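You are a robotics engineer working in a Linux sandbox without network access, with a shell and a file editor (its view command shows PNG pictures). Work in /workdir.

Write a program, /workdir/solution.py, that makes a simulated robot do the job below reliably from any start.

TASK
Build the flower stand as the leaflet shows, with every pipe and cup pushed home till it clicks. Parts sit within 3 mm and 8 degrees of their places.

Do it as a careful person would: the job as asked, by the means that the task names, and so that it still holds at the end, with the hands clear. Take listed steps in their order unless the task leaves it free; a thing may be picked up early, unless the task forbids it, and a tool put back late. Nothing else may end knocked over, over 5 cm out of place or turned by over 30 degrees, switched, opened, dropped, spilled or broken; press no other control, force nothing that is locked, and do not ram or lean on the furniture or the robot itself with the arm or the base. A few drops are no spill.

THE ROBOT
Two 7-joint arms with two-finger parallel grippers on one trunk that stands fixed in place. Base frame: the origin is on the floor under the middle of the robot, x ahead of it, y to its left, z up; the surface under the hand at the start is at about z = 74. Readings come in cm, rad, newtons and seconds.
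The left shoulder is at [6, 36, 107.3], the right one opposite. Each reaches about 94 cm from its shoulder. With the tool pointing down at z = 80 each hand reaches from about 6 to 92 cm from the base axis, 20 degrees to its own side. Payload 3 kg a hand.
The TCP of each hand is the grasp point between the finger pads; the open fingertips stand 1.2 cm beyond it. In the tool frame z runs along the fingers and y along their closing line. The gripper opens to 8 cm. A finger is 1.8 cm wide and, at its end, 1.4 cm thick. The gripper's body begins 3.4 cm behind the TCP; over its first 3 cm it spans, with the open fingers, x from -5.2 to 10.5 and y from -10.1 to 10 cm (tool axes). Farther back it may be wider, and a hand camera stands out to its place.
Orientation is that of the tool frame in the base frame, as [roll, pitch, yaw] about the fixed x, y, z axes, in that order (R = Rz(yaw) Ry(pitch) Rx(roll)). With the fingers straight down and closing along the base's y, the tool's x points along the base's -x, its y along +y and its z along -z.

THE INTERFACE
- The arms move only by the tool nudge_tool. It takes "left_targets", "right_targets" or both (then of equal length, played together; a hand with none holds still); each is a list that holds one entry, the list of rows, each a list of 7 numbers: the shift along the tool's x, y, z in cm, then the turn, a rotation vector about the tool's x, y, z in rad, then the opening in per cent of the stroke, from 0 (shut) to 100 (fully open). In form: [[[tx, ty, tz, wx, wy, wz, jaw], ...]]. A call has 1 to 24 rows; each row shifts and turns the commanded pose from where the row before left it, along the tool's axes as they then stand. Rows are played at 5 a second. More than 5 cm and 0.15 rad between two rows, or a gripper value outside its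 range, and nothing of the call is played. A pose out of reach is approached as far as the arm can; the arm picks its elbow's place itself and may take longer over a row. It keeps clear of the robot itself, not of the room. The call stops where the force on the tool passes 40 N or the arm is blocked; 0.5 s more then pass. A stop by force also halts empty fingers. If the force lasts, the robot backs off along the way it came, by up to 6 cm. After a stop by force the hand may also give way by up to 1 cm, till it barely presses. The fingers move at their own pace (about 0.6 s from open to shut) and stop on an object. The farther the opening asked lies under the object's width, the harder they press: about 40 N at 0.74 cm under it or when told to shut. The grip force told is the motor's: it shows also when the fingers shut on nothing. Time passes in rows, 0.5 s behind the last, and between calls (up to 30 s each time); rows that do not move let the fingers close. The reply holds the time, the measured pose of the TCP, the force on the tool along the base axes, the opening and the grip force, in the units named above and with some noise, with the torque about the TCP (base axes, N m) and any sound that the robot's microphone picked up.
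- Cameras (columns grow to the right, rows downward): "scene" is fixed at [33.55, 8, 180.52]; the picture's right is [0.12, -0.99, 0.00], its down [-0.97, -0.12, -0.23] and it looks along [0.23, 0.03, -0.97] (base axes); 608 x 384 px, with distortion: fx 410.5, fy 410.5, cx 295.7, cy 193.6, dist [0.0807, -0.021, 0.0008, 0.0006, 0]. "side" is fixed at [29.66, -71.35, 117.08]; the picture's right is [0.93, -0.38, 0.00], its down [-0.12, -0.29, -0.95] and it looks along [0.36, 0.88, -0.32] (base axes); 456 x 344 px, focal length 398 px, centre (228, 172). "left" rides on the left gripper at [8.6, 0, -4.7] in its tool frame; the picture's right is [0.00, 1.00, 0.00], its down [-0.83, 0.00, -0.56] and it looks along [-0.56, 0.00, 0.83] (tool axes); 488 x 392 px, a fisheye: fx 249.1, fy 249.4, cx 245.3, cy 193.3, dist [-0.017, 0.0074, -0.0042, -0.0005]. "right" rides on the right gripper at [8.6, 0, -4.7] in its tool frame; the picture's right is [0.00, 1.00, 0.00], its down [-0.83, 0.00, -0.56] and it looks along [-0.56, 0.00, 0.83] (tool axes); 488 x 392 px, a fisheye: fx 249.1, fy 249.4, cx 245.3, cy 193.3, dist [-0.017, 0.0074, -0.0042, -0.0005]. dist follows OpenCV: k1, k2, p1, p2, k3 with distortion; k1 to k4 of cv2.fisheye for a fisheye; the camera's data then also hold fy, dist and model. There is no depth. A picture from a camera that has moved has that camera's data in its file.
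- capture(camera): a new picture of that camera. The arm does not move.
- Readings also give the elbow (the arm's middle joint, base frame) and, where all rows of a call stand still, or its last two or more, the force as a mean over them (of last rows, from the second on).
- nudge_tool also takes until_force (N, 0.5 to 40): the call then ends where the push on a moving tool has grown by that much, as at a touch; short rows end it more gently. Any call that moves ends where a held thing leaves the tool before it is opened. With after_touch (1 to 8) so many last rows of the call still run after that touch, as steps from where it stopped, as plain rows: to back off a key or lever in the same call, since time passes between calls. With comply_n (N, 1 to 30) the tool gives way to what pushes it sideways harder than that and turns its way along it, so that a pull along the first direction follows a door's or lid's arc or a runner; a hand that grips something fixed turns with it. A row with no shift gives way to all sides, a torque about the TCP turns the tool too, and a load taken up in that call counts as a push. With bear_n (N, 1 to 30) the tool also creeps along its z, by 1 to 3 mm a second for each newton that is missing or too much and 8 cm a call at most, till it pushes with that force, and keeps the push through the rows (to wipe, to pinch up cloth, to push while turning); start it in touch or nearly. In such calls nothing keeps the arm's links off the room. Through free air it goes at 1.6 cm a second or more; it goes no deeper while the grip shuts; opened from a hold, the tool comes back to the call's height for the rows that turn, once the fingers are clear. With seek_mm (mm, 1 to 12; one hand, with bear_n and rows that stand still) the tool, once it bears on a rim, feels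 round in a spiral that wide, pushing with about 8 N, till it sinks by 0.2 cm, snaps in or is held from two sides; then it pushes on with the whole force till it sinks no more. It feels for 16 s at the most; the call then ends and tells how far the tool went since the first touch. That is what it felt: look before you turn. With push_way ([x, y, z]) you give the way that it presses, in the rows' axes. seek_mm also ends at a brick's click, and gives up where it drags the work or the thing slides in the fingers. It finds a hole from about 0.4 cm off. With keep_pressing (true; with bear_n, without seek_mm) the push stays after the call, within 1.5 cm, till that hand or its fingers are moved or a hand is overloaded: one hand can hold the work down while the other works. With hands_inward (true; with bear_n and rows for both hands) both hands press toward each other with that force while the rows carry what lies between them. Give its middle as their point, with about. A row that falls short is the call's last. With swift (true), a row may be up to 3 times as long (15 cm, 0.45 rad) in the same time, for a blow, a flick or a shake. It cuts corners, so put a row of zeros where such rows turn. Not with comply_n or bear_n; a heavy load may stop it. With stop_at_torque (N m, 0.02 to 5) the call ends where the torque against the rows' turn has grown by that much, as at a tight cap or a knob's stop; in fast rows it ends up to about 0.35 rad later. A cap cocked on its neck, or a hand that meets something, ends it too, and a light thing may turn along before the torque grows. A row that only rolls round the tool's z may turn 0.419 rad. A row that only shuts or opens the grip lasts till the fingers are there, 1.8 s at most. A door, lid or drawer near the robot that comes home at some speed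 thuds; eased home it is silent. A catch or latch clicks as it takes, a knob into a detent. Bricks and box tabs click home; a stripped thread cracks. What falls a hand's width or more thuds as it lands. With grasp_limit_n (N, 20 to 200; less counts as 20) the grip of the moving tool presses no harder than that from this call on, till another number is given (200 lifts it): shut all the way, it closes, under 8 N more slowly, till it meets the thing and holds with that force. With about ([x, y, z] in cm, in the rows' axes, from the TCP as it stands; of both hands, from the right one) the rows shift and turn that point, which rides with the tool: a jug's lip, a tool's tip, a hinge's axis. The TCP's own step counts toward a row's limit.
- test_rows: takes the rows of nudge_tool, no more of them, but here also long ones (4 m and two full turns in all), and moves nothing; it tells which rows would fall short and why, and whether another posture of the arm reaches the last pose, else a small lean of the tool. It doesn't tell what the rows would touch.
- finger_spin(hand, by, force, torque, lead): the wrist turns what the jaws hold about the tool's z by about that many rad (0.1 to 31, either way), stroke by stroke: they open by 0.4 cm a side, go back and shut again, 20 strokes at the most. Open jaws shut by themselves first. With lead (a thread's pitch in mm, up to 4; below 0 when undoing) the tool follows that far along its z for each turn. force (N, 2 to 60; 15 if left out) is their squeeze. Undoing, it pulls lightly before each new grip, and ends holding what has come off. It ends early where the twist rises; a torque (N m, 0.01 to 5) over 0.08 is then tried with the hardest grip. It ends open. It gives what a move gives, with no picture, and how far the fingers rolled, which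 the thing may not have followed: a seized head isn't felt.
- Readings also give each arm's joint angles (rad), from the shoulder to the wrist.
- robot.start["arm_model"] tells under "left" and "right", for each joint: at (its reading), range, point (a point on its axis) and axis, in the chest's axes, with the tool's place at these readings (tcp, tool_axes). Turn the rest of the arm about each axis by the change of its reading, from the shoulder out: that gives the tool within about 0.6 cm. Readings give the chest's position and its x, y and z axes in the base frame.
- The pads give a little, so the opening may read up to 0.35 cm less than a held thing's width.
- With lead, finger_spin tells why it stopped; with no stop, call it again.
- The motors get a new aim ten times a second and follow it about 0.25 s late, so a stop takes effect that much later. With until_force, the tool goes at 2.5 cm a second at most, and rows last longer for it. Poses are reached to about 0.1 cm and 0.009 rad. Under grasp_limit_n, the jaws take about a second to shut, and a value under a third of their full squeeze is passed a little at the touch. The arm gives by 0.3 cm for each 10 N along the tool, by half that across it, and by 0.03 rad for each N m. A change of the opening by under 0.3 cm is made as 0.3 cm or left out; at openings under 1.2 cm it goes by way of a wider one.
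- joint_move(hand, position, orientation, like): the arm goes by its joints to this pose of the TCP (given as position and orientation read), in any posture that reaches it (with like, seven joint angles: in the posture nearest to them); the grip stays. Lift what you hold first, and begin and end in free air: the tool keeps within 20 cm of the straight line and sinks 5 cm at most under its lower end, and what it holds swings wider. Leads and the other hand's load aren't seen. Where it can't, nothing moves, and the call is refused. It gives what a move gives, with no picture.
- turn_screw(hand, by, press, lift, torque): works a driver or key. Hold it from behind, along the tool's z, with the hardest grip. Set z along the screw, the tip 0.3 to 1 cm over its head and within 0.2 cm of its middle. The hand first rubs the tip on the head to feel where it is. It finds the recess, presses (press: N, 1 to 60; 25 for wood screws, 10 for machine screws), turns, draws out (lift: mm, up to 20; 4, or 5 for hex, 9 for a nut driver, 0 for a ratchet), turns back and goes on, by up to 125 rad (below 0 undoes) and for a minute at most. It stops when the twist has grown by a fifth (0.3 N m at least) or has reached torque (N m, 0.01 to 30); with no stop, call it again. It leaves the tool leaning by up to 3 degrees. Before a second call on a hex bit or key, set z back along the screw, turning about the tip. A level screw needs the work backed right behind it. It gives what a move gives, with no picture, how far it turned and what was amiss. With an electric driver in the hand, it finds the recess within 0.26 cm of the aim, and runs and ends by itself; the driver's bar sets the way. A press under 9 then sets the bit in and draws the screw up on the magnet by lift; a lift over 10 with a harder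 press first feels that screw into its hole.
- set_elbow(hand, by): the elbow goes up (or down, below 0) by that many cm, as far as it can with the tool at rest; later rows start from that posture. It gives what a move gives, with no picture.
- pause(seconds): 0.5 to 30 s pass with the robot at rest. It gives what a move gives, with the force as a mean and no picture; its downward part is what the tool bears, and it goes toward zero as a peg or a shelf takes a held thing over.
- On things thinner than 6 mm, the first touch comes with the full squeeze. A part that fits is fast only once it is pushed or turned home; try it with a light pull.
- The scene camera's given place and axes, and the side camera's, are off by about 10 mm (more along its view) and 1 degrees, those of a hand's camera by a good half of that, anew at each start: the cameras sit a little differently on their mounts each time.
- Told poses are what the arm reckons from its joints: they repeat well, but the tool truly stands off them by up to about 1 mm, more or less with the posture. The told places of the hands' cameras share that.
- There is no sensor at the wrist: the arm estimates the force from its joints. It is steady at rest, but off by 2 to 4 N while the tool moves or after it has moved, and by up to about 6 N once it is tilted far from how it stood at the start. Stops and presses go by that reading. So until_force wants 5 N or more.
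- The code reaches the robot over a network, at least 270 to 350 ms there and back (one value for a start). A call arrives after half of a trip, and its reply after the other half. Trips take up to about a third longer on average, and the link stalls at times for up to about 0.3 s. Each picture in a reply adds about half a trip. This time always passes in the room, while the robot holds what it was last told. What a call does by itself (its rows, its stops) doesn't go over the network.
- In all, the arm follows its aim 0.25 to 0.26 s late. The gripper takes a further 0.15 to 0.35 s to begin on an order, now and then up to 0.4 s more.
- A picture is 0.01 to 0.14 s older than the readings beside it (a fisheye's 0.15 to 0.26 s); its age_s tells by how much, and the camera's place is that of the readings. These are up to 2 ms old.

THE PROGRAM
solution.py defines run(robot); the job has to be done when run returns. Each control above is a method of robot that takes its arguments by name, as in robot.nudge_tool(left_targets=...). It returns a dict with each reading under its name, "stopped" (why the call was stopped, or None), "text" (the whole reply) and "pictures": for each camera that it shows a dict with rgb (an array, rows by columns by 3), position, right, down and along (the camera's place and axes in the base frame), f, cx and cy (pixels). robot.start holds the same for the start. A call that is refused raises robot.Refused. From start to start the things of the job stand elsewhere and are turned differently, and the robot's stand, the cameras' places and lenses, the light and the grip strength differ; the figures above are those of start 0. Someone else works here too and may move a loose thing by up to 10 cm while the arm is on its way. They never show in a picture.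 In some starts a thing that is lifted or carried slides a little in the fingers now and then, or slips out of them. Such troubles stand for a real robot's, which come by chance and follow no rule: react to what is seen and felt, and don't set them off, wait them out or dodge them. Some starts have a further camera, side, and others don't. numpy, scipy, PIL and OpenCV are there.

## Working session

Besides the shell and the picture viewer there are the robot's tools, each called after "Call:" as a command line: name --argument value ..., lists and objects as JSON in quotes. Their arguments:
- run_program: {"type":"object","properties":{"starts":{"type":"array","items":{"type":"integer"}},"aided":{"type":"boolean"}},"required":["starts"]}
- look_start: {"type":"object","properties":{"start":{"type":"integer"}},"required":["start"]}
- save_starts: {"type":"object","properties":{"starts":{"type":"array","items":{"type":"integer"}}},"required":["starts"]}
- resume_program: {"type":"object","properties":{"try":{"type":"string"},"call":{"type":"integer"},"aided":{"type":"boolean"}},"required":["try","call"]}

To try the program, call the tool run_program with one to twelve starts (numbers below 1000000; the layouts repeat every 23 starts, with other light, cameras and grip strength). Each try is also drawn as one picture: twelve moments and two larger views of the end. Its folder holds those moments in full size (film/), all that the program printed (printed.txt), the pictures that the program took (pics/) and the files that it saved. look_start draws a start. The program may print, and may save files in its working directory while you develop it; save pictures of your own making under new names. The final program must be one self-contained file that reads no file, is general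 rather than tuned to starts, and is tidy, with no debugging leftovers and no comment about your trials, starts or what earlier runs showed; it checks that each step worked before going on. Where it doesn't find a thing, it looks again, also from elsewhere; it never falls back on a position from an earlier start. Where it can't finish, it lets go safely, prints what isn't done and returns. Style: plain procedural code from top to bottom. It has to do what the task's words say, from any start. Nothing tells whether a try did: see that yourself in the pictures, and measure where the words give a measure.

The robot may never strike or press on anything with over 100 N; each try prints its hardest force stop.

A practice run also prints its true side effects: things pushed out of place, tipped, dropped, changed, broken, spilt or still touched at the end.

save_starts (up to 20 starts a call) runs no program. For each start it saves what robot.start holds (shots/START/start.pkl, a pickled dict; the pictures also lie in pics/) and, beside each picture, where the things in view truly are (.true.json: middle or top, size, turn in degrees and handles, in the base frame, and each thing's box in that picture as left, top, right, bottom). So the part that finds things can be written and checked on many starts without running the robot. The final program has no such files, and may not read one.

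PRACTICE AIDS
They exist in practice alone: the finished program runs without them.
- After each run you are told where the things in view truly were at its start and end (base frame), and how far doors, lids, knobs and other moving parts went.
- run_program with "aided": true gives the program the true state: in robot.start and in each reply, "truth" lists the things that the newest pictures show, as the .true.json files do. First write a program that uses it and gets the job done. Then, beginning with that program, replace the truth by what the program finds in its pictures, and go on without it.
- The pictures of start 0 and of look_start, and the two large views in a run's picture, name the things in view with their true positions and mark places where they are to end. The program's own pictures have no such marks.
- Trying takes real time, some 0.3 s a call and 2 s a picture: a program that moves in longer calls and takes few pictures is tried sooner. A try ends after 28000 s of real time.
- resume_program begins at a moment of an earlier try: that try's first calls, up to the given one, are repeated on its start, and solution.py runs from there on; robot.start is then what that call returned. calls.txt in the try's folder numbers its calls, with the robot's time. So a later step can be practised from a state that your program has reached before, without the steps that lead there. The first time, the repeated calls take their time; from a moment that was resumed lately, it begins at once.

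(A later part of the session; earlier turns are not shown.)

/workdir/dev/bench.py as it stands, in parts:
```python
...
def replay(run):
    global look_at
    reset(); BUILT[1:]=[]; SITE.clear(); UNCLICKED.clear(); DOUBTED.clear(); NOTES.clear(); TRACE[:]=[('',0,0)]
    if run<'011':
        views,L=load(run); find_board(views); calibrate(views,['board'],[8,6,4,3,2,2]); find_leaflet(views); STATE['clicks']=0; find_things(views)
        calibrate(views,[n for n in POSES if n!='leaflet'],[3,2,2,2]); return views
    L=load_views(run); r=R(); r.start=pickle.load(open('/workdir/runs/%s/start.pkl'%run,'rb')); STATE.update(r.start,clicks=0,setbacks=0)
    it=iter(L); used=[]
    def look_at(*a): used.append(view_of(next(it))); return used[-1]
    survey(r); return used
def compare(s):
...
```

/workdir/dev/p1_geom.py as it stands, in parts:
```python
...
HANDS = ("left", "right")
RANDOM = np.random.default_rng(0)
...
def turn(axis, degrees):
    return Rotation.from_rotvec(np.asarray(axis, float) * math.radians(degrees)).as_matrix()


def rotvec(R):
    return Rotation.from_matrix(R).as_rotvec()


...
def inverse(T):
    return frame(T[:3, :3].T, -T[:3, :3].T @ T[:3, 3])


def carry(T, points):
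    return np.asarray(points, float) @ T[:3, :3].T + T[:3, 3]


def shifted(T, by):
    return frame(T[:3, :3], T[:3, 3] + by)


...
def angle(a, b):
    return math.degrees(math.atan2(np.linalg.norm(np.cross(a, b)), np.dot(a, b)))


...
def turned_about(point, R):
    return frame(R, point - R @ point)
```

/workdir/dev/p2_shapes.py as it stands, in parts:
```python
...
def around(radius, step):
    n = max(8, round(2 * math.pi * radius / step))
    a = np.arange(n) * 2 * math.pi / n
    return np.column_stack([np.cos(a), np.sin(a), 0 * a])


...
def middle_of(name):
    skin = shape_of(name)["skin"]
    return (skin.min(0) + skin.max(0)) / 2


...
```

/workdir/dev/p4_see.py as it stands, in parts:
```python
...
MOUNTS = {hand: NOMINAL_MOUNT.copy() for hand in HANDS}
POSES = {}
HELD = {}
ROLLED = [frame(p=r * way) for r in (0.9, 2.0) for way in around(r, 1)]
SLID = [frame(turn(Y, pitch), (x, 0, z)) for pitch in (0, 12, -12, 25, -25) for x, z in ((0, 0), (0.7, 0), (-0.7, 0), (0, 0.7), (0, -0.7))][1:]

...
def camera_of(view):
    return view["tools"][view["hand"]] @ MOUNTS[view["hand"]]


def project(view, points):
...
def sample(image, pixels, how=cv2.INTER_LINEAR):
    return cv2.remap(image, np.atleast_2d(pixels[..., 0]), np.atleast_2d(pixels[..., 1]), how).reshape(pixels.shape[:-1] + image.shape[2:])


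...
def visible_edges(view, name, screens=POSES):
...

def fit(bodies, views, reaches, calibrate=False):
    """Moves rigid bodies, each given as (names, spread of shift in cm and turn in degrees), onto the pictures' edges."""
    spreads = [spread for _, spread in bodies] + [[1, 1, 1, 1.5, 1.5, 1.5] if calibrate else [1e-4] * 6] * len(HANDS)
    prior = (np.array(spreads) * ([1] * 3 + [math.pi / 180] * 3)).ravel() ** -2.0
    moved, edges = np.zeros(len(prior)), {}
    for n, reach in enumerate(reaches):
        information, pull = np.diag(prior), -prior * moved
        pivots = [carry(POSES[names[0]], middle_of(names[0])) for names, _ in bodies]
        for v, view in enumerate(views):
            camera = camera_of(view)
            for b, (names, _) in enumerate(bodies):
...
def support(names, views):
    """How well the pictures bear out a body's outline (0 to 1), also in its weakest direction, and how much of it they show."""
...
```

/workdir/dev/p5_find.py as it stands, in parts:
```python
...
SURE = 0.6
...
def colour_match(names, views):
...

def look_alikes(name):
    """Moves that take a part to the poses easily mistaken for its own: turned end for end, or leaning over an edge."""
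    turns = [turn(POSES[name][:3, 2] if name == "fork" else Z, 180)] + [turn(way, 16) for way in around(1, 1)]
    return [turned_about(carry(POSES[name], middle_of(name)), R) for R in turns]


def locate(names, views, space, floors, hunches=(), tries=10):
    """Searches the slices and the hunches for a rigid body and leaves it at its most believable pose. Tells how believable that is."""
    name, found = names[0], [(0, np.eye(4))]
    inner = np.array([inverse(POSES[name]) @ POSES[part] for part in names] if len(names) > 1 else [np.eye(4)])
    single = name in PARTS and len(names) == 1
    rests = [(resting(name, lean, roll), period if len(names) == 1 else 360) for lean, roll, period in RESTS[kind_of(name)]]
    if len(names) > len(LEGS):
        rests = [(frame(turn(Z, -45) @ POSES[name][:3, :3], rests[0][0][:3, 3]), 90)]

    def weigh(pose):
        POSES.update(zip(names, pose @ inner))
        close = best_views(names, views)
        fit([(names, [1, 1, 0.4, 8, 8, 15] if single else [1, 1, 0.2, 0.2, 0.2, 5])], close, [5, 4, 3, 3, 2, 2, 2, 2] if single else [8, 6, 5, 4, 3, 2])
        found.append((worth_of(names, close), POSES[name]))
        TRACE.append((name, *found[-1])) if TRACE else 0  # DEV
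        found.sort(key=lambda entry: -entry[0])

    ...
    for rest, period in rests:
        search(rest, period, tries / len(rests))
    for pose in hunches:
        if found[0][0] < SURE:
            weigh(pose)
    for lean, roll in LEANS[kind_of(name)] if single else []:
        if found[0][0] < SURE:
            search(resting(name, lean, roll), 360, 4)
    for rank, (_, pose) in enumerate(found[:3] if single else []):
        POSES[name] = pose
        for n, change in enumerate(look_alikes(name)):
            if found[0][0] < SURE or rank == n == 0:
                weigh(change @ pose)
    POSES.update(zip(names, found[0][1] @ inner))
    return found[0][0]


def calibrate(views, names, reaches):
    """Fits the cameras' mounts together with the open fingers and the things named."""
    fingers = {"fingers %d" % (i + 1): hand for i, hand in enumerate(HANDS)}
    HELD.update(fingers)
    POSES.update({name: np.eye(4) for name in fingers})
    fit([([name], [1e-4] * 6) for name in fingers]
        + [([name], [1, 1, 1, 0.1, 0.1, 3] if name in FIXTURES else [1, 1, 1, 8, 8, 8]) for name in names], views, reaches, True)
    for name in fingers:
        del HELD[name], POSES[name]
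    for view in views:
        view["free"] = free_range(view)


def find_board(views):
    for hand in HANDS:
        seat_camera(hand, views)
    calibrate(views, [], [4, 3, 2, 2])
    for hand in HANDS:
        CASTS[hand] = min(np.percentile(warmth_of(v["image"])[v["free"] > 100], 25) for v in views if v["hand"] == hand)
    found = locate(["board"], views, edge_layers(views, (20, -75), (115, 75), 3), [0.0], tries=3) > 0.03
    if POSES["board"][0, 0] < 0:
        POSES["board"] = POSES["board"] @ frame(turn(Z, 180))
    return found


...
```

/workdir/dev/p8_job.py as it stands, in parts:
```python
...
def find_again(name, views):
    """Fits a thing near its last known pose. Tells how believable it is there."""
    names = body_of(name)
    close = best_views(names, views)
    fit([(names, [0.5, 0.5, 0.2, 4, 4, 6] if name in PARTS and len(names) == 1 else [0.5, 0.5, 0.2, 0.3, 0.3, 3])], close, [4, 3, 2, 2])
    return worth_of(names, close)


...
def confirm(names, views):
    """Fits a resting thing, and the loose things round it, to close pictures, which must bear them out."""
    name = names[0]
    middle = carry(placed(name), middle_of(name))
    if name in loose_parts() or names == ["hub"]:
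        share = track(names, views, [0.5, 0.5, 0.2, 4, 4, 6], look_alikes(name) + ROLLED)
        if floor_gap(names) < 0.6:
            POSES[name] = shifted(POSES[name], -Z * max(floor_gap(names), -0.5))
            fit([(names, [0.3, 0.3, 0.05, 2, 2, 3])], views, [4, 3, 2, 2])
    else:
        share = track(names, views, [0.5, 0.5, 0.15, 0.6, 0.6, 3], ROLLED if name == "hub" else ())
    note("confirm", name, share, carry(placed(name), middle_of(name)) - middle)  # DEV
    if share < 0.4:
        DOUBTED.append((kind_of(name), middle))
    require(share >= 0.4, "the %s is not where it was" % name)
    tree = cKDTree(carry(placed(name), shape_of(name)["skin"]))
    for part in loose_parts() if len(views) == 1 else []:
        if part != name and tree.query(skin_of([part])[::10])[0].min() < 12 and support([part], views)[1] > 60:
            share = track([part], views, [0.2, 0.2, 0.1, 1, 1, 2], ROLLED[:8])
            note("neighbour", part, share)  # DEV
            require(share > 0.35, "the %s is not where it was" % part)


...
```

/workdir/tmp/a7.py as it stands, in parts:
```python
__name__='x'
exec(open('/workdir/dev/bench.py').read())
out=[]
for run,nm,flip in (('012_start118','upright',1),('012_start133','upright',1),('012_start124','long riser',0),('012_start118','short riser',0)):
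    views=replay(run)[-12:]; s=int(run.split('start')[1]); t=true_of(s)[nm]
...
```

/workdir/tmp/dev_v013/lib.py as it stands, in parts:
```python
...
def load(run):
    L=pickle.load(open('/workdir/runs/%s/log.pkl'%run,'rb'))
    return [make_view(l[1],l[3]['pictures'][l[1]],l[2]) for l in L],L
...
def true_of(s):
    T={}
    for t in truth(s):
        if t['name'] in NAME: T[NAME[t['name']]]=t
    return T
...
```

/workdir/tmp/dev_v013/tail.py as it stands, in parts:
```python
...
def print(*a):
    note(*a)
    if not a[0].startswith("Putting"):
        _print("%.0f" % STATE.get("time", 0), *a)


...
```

View /workdir/tmp/a.png

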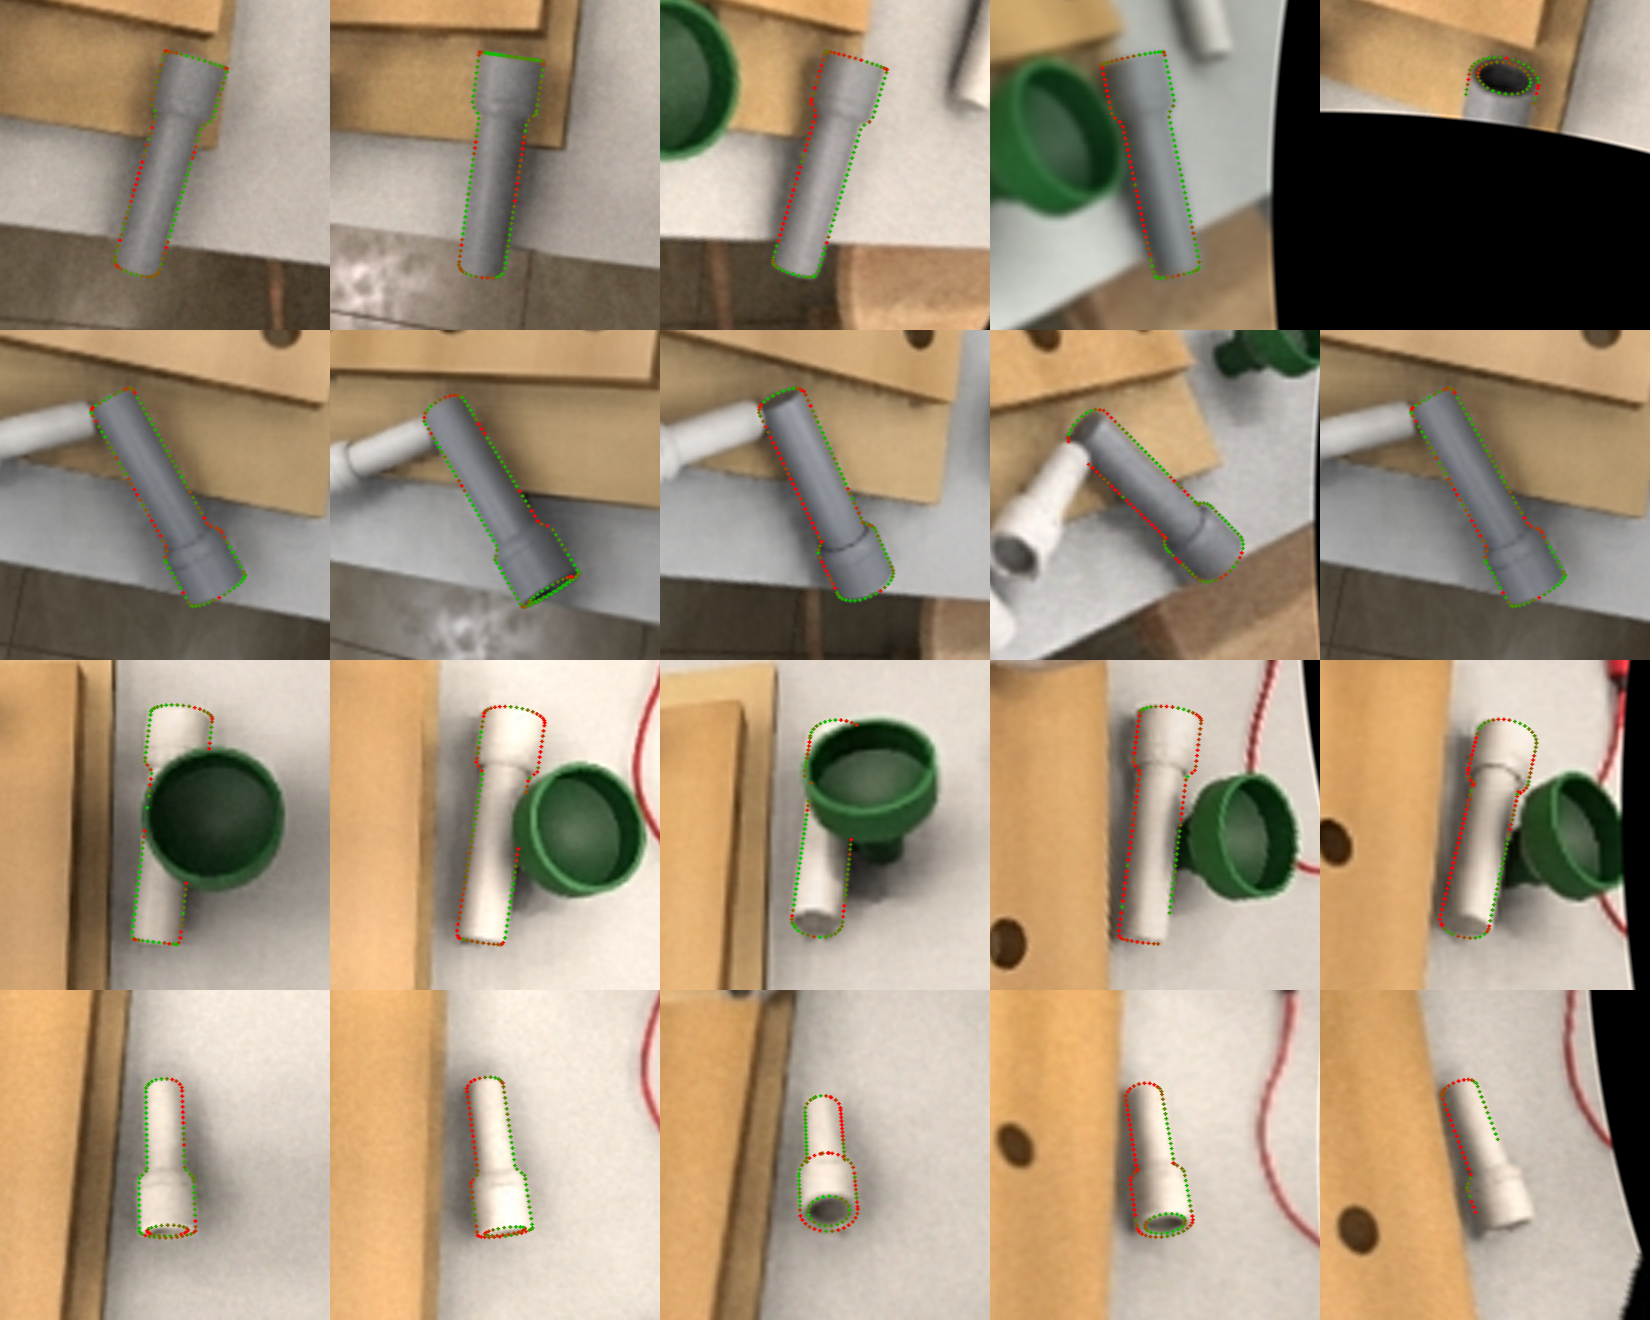

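```bash
cd /workdir/dev; python3 - <<'E'
def sub(fn,a,b,n=1):
    s=open(fn).read(); assert s.count(a)>=1,(fn,a); assert n==0 or s.count(a)==n,(fn,a,s.count(a)); open(fn,'w').write(s.replace(a,b))
sub('p4_see.py','def fit(bodies, views, reaches, calibrate=False):','def fit(bodies, views, reaches, mount=FIXED):')
sub('p4_see.py','''[[1, 1, 1, 1.5, 1.5, 1.5] if calibrate else [1e-4] * 6] * len(HANDS)''','[mount] * len(HANDS)')
sub('p4_see.py','HELD = {}\n','HELD = {}\nFIXED = [1e-4] * 6\n')
sub('p5_find.py','([name], [1e-4] * 6) for name in fingers','([name], FIXED) for name in fingers')
sub('p5_find.py','for name in names], views, reaches, True)','for name in names], views, reaches, [1, 1, 1, 1.5, 1.5, 1.5])')
sub('p5_find.py','''def find_board(''','''def steady(views, names):
    """An arm's told pose is a little off, otherwise in each posture: moves each view onto the edges of things that are known well."""
    mounts = dict(MOUNTS)
    for view in views:
        hand = view["hand"]
        fit([(names, FIXED)], [view], [3, 2, 2], [0.05, 0.05, 0.05, 0.1, 0.1, 0.1])
        view["tools"][hand] = camera_of(view) @ inverse(mounts[hand])
        MOUNTS.update(mounts)


def find_board(''')
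E
cat > ../tmp/a8.py <<'E'
__name__='x'
exec(open('/workdir/dev/bench.py').read())
for run in sys.argv[1:]:
    views=replay(run)[-12:]
    names=[n for n in POSES if n!='leaflet']
    def rep(): print(' '.join('%s %.2f'%(n[:4],find_again(n,views)) for n in names if n not in ('board','rest')))
    rep()
    easy=[n for n in names if n not in ('upright','fork','long riser','short riser','rest')]
    T0=[camera_of(v) for v in views]
    steady(views,easy); rep()
    calibrate(views,easy,[3,2]); steady(views,easy); rep()
    print(np.array([np.r_[(inverse(a)@camera_of(v))[:3,3],np.degrees(rotvec(a[:3,:3].T@camera_of(v)[:3,:3]))] for a,v in zip(T0,views)]).std(0))
E
python3 ../tmp/a8.py 012_start118 012_start124 > ../tmp/b1.txt & python3 ../tmp/a8.py 012_start133 012_start131; wait; cat ../tmp/b1.txt
```

```text
I do not see the upright.
bloc 0.80 hub 0.56 leg  0.74 leg  0.72 leg  0.72 leg  0.63 wide 0.72 narr 0.72 ring 0.83 fork 0.58 long 0.59 shor 0.64
bloc 0.80 hub 0.58 leg  0.75 leg  0.73 leg  0.73 leg  0.64 wide 0.73 narr 0.72 ring 0.83 fork 0.59 long 0.61 shor 0.64
bloc 0.80 hub 0.58 leg  0.75 leg  0.73 leg  0.73 leg  0.64 wide 0.73 narr 0.72 ring 0.83 fork 0.59 long 0.61 shor 0.64
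[0.03 0.02 0.03 0.06 0.05 0.03]
bloc 0.76 hub 0.56 leg  0.76 leg  0.74 leg  0.72 leg  0.66 wide 0.69 narr 0.62 ring 0.81 upri 0.66 fork 0.46 long 0.55 shor 0.51
bloc 0.78 hub 0.57 leg  0.76 leg  0.75 leg  0.72 leg  0.67 wide 0.68 narr 0.63 ring 0.82 upri 0.67 fork 0.47 long 0.52 shor 0.50
bloc 0.78 hub 0.57 leg  0.76 leg  0.76 leg  0.72 leg  0.67 wide 0.69 narr 0.63 ring 0.82 upri 0.67 fork 0.47 long 0.46 shor 0.50
[0.03 0.03 0.04 0.08 0.06 0.06]
I do not see the upright.
bloc 0.81 hub 0.56 leg  0.74 leg  0.72 leg  0.70 leg  0.66 wide 0.63 narr 0.76 ring 0.80 fork 0.53 long 0.50 shor 0.46
bloc 0.82 hub 0.57 leg  0.75 leg  0.73 leg  0.71 leg  0.66 wide 0.63 narr 0.77 ring 0.81 fork 0.55 long 0.51 shor 0.45
bloc 0.82 hub 0.57 leg  0.75 leg  0.72 leg  0.71 leg  0.66 wide 0.64 narr 0.77 ring 0.81 fork 0.55 long 0.51 shor 0.45
[0.02 0.02 0.03 0.05 0.06 0.03]
bloc 0.81 hub 0.64 leg  0.72 leg  0.72 leg  0.71 leg  0.70 wide 0.60 narr 0.67 ring 0.86 upri 0.58 fork 0.55 long 0.38 shor 0.65
bloc 0.82 hub 0.64 leg  0.72 leg  0.73 leg  0.73 leg  0.71 wide 0.60 narr 0.67 ring 0.87 upri 0.58 fork 0.56 long 0.40 shor 0.66
bloc 0.82 hub 0.64 leg  0.72 leg  0.73 leg  0.73 leg  0.71 wide 0.60 narr 0.67 ring 0.87 upri 0.58 fork 0.56 long 0.39 shor 0.66
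[0.02 0.01 0.03 0.04 0.05 0.05]
```

```bash
cd /workdir/dev; python3 - <<'E'
s=open('p5_find.py').read()
a=s.index('def steady('); b=s.index('def find_board(')
s=s[:a]+s[b:]
a=s.index('def look_alikes('); b=s.index('def locate(')
s=s[:a]+'''def look_alikes(name, count):
    """Moves that take a part to poses easily mistaken for its own: turned end for end, slid along itself, leaning or a little askew."""
    pose, middle = POSES[name], carry(POSES[name], middle_of(name))
    half_turn, along = turned_about(middle, turn(pose[:3, 2] if name == "fork" else Z, 180)), pose[:3, 2] * [1, 1, 0]
    moves = [half_turn]
    for n in range(count - 1):
        shift = RANDOM.normal(0, 0.25, 3) + RANDOM.uniform(-1.8, 1.8) * along
        moves.append(shifted(turned_about(middle, turn(RANDOM.normal(0, 1, 3), 9)), shift) @ (half_turn if n % 2 else np.eye(4)))
    return moves


'''+s[b:]
a=s.index('    for rank, (_, pose) in enumerate(found[:3]'); b=s.index('    POSES.update(zip(names, found[0][1] @ inner))')
s=s[:a]+'''    for n, rank in enumerate((0, 0, 1, 2, 0, 3, 0) if single else []):
        places = [pose for i, (_, pose) in enumerate(found) if all(math.dist(*carry_middles(name, pose, past)) > 2.5 for _, past in found[:i])]
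        POSES[name] = pose = places[min(rank, len(places) - 1)]
        for change in look_alikes(name, 8 if n else 1):
            if found[0][0] < SURE or n == 0:
                weigh(change @ pose)
'''+s[b:]
s=s.replace('math.dist(*carry_middles(name, pose, past)) > 2.5','np.linalg.norm(carry(pose - past, middle_of(name))) > 2.5')
open('p5_find.py','w').write(s)
s=open('p8_job.py').read(); s=s.replace('look_alikes(name) + ROLLED','look_alikes(name, 12) + ROLLED'); open('p8_job.py','w').write(s)
E
cat > ../tmp/dump.py <<'E'
__name__='x'
exec(open('/workdir/dev/bench.py').read())
ROWS=[]
_worth=worth_of
def raw(view,points,normals):
    reach=2; pixel=np.linalg.norm(points-camera_of(view)[:3,3],axis=1)/view["lens"]["f"]
    offsets=np.arange(-5,5.1,.5); start=project(view,points); way=project(view,points+normals*pixel[:,None])-start; tan=way[:,::-1]*[1,-1]
    prof=[sample(view["image"],np.float32(start[:,None]+offsets[:,None]*way[:,None]+k*tan[:,None]),cv2.INTER_CUBIC) for k in (-1.5,0,1.5)]
    return np.float16(np.stack(prof,1)),pixel
def worth_of(names,views):
    w=_worth(names,views); n=names[0]
    if w>.2 and n in ('upright','fork','long riser','short riser','hub'):
        P0=POSES[n]
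        if not any(r['run']==run and r['name']==n and np.abs(carry(r['pose'],[[0,0,0],[0,0,7.]])-carry(P0,[[0,0,0],[0,0,7.]])).max()<.35 and r['worth']>w for r in ROWS[-60:]):
            V=[]
            for v in views:
                P,N=visible_edges(v,n)
                if len(P): N=N[::2]@P0[:3,:3].T; pr,px=raw(v,carry(P0,P[::2]),N); V.append((np.float16(N),pr,np.float16(px),v['grain']))
            sh=support(names,views)[0]; cm=colour_match(names,views)
            ROWS.append(dict(run=run,name=n,pose=P0,worth=w,share=sh,colour=cm,rest=w/sh/(.5+.5*cm),V=V))
    return w
for run in sorted(os.listdir('/workdir/runs')):
    if run>='009' and any(r in run for r in sys.argv[2:]):
        t=time.time(); replay(run); s=int(run.split('start')[1]); print(run,s%23,'%.0fs'%(time.time()-t),compare(s),flush=True)
pickle.dump(ROWS,open('/workdir/tmp/rows%s.pkl'%sys.argv[1],'wb'))
E
nohup python3 ../tmp/dump.py a 012_ 009_start1 009_start3 009_start4 009_start6 009_start9 > ../tmp/b1.txt 2>&1 &
timeout 575 python3 ../tmp/dump.py b 011_ 013_ 010_start17 010_start18 010_start19 010_start21 > ../tmp/b2.txt 2>&1; cat ../tmp/b1.txt ../tmp/b2.txt
```

```text
009_start1 1 51s false 0.39 short riser | fork:71.8cm/95deg(0.33) short riser:0.2cm/1deg(0.47)
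009_start10 10 40s false 0.32 short riser | 
009_start11 11 63s false 0.40 long riser | 
009_start3 3 53s false 0.35 long riser | upright:0.2cm/2deg(0.39) long riser:0.2cm/7deg(0.44) short riser:0.2cm/0deg(0.41)
009_start4 4 83s false 0.31 long riser | hub:0.3cm/1deg(0.50) upright:0.3cm/1deg(0.42) ring:0.3cm/4deg(0.69) short riser:0.4cm/0deg(0.40)
009_start6 6 57s false 0.31 fork | upright:0.1cm/1deg(0.45) fork:0.0cm/0deg(0.46) short riser:0.2cm/12deg(0.37)
009_start9 9 84s false 0.38 narrow cup | leg 3:0.5cm/0deg(0.58) upright:0.2cm/1deg(0.50) fork:0.2cm/1deg(0.46) long riser:67.6cm/5deg(0.38)
012_start116 1 53s false 0.30 wide cup | 
I do not see the upright.
012_start118 3 51s false 0.28 block | upright:MISSING(0.23) short riser:0.1cm/3deg(0.39)
010_start17 17 60s false 0.40 short riser | long riser:45.2cm/1deg(0.39)
010_start18 18 61s false 0.37 long riser | upright:0.3cm/3deg(0.34)
010_start19 19 60s false 0.32 fork | fork:0.3cm/0deg(0.45) short riser:0.2cm/0deg(0.46)
010_start21 21 63s false 0.31 long riser | hub:0.1cm/0deg(0.49) upright:0.2cm/7deg(0.46) ring:0.1cm/5deg(0.77)
011_start0 0 43s false 0.34 wide cup | fork:0.1cm/0deg(0.47)
011_start2 2 44s false 0.32 long riser | 
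011_start7 7 43s false 0.27 fork | 
013_start119 4 46s false 0.26 fork | upright:0.1cm/1deg(0.48) short riser:0.2cm/1deg(0.48)
013_start127 12 53s false 0.27 upright | long riser:0.1cm/0deg(0.49)
013_start135 20 39s false 0.30 short riser | 
013_start136 21 42s false 0.28 upright | 
```

```bash
cd /workdir/dev; sleep 330; tail -6 ../tmp/b1.txt; ls -la ../tmp/rows*; cat > ../tmp/sc.py <<'E'
exec(open('/workdir/dev/lib.py').read())
ROWS=pickle.load(open('/workdir/tmp/rowsa.pkl','rb'))+pickle.load(open('/workdir/tmp/rowsb.pkl','rb'))
TR={}
for r in ROWS:
    s=int(r['run'].split('start')[1]); t=TR.setdefault(s,true_of(s))[r['name']]
    d=math.dist(t['centre'],carry(r['pose'],middle_of(r['name']))); a=abs(angle(r['pose'][:3,2],Z)-t['tilt'])
    r['label']='T' if d<.4 and a<3.5 else 'N' if d<3.5 else 'F'
DIRS=around(1,.4)
def feats(pr,grain,reach=2,avg=False,K=9,C=2):
    pr=pr.astype(np.float32); p=pr.mean(1) if avg else pr[:,1]
    off=np.arange(-5,5.1,.5); sl=np.linalg.norm(p[:,4:]-p[:,:-4],axis=2)/grain; o=off[3:-3]
    b,h,a=sl[:,:-2],sl[:,1:-1],sl[:,2:]
    w=np.sqrt(h)*(h>=b)*(h>=a)*np.exp(-.7*(o/reach)**2)*(np.abs(o)<=reach)
    i=np.arange(len(p)); j=w.argmax(1); sh=np.clip(.25*(b-a)[i,j]/np.minimum((b-2*h+a)[i,j],-1e-6),-.25,.25)
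    cr=np.maximum(((pr[i,0,j+3]-pr[i,2,j+3])**2).sum(1)/grain**2-3,0)
    return o[j]+sh,(w[i,j]>0)*h[i,j]**2/(h[i,j]**2+K+C*cr)
def score(r,pool=0,tol=1,cw=.5,expo=.5,inner=0,**kw):
    N=np.vstack([v[0] for v in r['V']]).astype(float); G=[]; I=[]
    for n,pr,px,g in r['V']:
        m,c=feats(pr,g,**kw); G.append(c*np.exp(-.5*(m/tol)**2))
        p=pr.astype(np.float32); I.append(np.linalg.norm(p[:,0,:4]-p[:,2,:4],axis=2).mean(1)/g)
    G=np.concatenate(G); d=N@DIRS.T; W=np.maximum(d,0)**4+pool*np.maximum(-d,0)**4
    weak=(((G[:,None]*W).sum(0)+2*G.mean())/(W.sum(0)+2)).min()
    I=np.concatenate(I)
    return G.mean()**(1-expo)*weak**expo*(1-cw+cw*r['colour'])*r['rest']*(1-inner*np.mean(I**2/(I**2+16)))
def test(**kw):
    best={}
    for r in ROWS:
        k=(r['run'],r['name']); b=best.setdefault(k,dict(T=0,N=0,F=0)); b[r['label']]=max(b[r['label']],score(r,**kw))
    ks=[k for k in best if best[k]['T']>0]
    T=np.array([best[k]['T'] for k in ks]); F=np.array([best[k]['F'] for k in ks])
    ratio=np.sort(T/np.maximum(F,1e-3)); allF=np.sort([b['F'] for b in best.values()])
    print(kw,'T low',np.sort(T)[[0,2,5,10,50]],'F high',allF[[-1,-3,-6,-11]],'ratio',ratio[[0,1,2,4,8]],'sep %.2f'%(np.sort(T)[:10].mean()/allF[-10:].mean()))
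if __name__=='__main__':
  print(len(ROWS))
  for kw in [{},dict(C=0),dict(C=5),dict(avg=True),dict(avg=True,K=4),dict(K=4),dict(K=2),dict(pool=.3),dict(pool=1),dict(tol=1.5),dict(tol=.7),dict(cw=.8),dict(cw=1),dict(expo=.3),dict(expo=.8),dict(inner=1),dict(reach=3,tol=1.5)]: test(**kw)
E
python3 ../tmp/sc.py
```

```text
012_start124 9 52s false 0.37 long riser | long riser:0.2cm/0deg(0.38)
012_start126 11 69s false 0.37 short riser | fork:0.2cm/1deg(0.50) long riser:0.4cm/8deg(0.50)
012_start131 16 55s false 0.36 long riser | fork:0.2cm/0deg(0.46)
I do not see the upright.
012_start133 18 49s false 0.34 long riser | upright:MISSING(0.26)
012_start137 22 55s false 0.37 long riser | 
-rw-r--r-- 1 agent agent 143226912 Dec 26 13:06 ../tmp/rowsa.pkl
-rw-r--r-- 1 agent agent 107395843 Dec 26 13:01 ../tmp/rowsb.pkl
1811
{} T low [0.37 0.38 0.41 0.45 0.55] F high [0.4  0.39 0.36 0.34] ratio [0.97 1.03 1.19 1.35 1.45] sep 1.09
{'C': 0} T low [0.45 0.5  0.51 0.58 0.67] F high [0.6  0.57 0.56 0.52] ratio [0.81 0.9  0.93 1.08 1.14] sep 0.91
{'C': 5} T low [0.31 0.32 0.36 0.39 0.48] F high [0.35 0.32 0.31 0.28] ratio [0.99 1.01 1.24 1.32 1.48] sep 1.12
{'avg': True} T low [0.35 0.36 0.38 0.43 0.53] F high [0.39 0.38 0.35 0.33] ratio [0.96 1.05 1.19 1.35 1.43] sep 1.06
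{'avg': True, 'K': 4} T low [0.36 0.37 0.4  0.44 0.54] F high [0.4  0.39 0.36 0.34] ratio [0.95 1.05 1.18 1.3  1.39] sep 1.06
{'K': 4} T low [0.38 0.4  0.43 0.46 0.56] F high [0.42 0.4  0.38 0.36] ratio [0.96 1.01 1.21 1.29 1.43] sep 1.10
{'K': 2} T low [0.38 0.4  0.45 0.47 0.57] F high [0.43 0.41 0.4  0.39] ratio [0.96 0.99 1.14 1.24 1.32] sep 1.07
{'pool': 0.3} T low [0.39 0.39 0.43 0.46 0.56] F high [0.43 0.4  0.38 0.36] ratio [0.97 0.97 1.21 1.32 1.45] sep 1.09
{'pool': 1} T low [0.39 0.41 0.45 0.47 0.57] F high [0.45 0.42 0.41 0.4 ] ratio [0.92 0.99 1.05 1.23 1.37] sep 1.06
{'tol': 1.5} T low [0.42 0.44 0.48 0.51 0.61] F high [0.46 0.45 0.43 0.39] ratio [1.   1.03 1.23 1.35 1.44] sep 1.09
{'tol': 0.7} T low [0.3  0.31 0.34 0.37 0.48] F high [0.34 0.32 0.3  0.29] ratio [0.95 0.99 1.17 1.28 1.48] sep 1.09
{'cw': 0.8} T low [0.3  0.34 0.39 0.42 0.54] F high [0.4  0.38 0.36 0.33] ratio [0.95 0.97 1.2  1.27 1.51] sep 1.04
{'cw': 1} T low [0.24 0.32 0.37 0.4  0.53] F high [0.4  0.37 0.35 0.33] ratio [0.91 0.93 1.03 1.25 1.51] sep 0.99
{'expo': 0.3} T low [0.38 0.4  0.43 0.47 0.57] F high [0.44 0.41 0.39 0.37] ratio [0.96 0.97 1.15 1.22 1.38] sep 1.07
{'expo': 0.8} T low [0.33 0.36 0.37 0.42 0.53] F high [0.36 0.35 0.33 0.3 ] ratio [0.94 1.13 1.27 1.47 1.56] sep 1.12
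{'inner': 1} T low [0.16 0.18 0.19 0.21 0.27] F high [0.23 0.22 0.21 0.2 ] ratio [0.75 0.84 0.94 1.06 1.25] sep 0.86
{'reach': 3, 'tol': 1.5} T low [0.43 0.43 0.49 0.5  0.61] F high [0.47 0.45 0.43 0.4 ] ratio [1.   1.06 1.22 1.31 1.39] sep 1.09
```

```bash
cd /workdir; ls; ls dev; wc -l dev/p*.py; cat dev/build.sh; cat dev/tail.py
```

```text
dev
pics
runs
shots
solution.py
start0
tmp
base0.py
bench.py
build.sh
exp2_common.py
exp_common.py
lib.py
mock.py
mont.py
p1_geom.py
p2_shapes.py
p3_arm.py
p4_see.py
p5_find.py
p6_plan.py
p7_move.py
p8_job.py
t_ba.py
t_c.py
t_cal.py
t_col.py
t_det.py
t_f2.py
t_false.py
t_fing.py
t_fit.py
t_geo.py
t_gt.py
t_ik.py
t_mos.py
t_rank.py
t_shape.py
t_sift.py
t_z.py
tail.py
   65 dev/p1_geom.py
  181 dev/p2_shapes.py
   88 dev/p3_arm.py
  193 dev/p4_see.py
  312 dev/p5_find.py
  389 dev/p6_plan.py
  103 dev/p7_move.py
  477 dev/p8_job.py
 1808 total
#!/bin/bash
# build.sh        -> development build with logging;  build.sh final -> clean build
cd /workdir/dev
if [ "$1" = final ]; then cat p[0-9]_*.py | grep -v '# DEV$' > ../solution.py; else cat p[0-9]_*.py tail.py > ../solution.py; fi
python3 -c "import ast;ast.parse(open('/workdir/solution.py').read())"; wc -l ../solution.py


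import pickle, traceback, time as _time
MOST_SETBACKS = 5
_LOG, _run, _look, _NOTES = [], run, look, open("notes.txt", "w", buffering=1)
np.set_printoptions(precision=2, suppress=True, linewidth=200)
_print = print


def note(*a):
    _print("%4.0f v%d" % (STATE.get("time", 0), len(_LOG) - 1), *[x if isinstance(x, str) else np.round(x, 2) for x in a], file=_NOTES)


def print(*a):
    note(*a)
    if not a[0].startswith("Putting"):
        _print("%.0f" % STATE.get("time", 0), *a)


def look(robot, hand):
    reply = robot.capture(camera=hand)
    picture = reply["pictures"][hand]
    _LOG.append(dict(hand=hand, state={k: v for k, v in STATE.items() if k not in ("pictures", "arm_model", "truth")}, truth=reply.get("truth"),
                     picture=dict(picture, rgb=cv2.imencode(".png", picture["rgb"])[1]), poses=dict(POSES), held=dict(HELD), mounts=dict(MOUNTS),
                     casts=dict(CASTS), built=list(BUILT), site=dict(SITE)))
    with open("views.pkl", "ab") as f:
        pickle.dump(_LOG[-1], f)
    _LOG[-1] = None
    return make_view(hand, picture, STATE)


class _Proxy:
    def __init__(self, robot):
        self.robot, self.start, self.Refused = robot, robot.start, robot.Refused

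    def __getattr__(self, name):
        def call(**kw):
            reply = getattr(self.robot, name)(**kw)
            extra = [l for l in reply.get("text", "").split("\n") if not l.startswith(("time", "left_", "right_", "chest")) and "allow a turn" not in l
                     and "as was asked" not in l and "every row is in reach" not in l]
            if name != "capture" and extra:
                note("  TEXT", name, " | ".join(extra)[:400])
            if name == "nudge_tool":
                h = "left" if "left_targets" in kw else "right"
                _CALLS.write("%.1f %s rows %d uf %s %s p %s F %s w %s q %s\n" % (reply["time"], h[0], len(kw[h + "_targets"][0]), kw.get("until_force"), "STOP" if reply["stopped"] else "",
                             reply[h + "_position"], reply[h + "_ft_force"], reply[h + "_gripper_width"], np.round(reply[h + "_joint angles"], 2)))
            return reply
        return call


_CALLS = open("moves.txt", "w", buffering=1)


def run(robot):
    pickle.dump(robot.start, open("start.pkl", "wb"))
    t = _time.time()
    try:
        _run(_Proxy(robot))
    except Exception:
        _print(traceback.format_exc()[-900:])
    _print("real %.0f cpu %.0f" % (_time.time() - t, _time.process_time()))
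```

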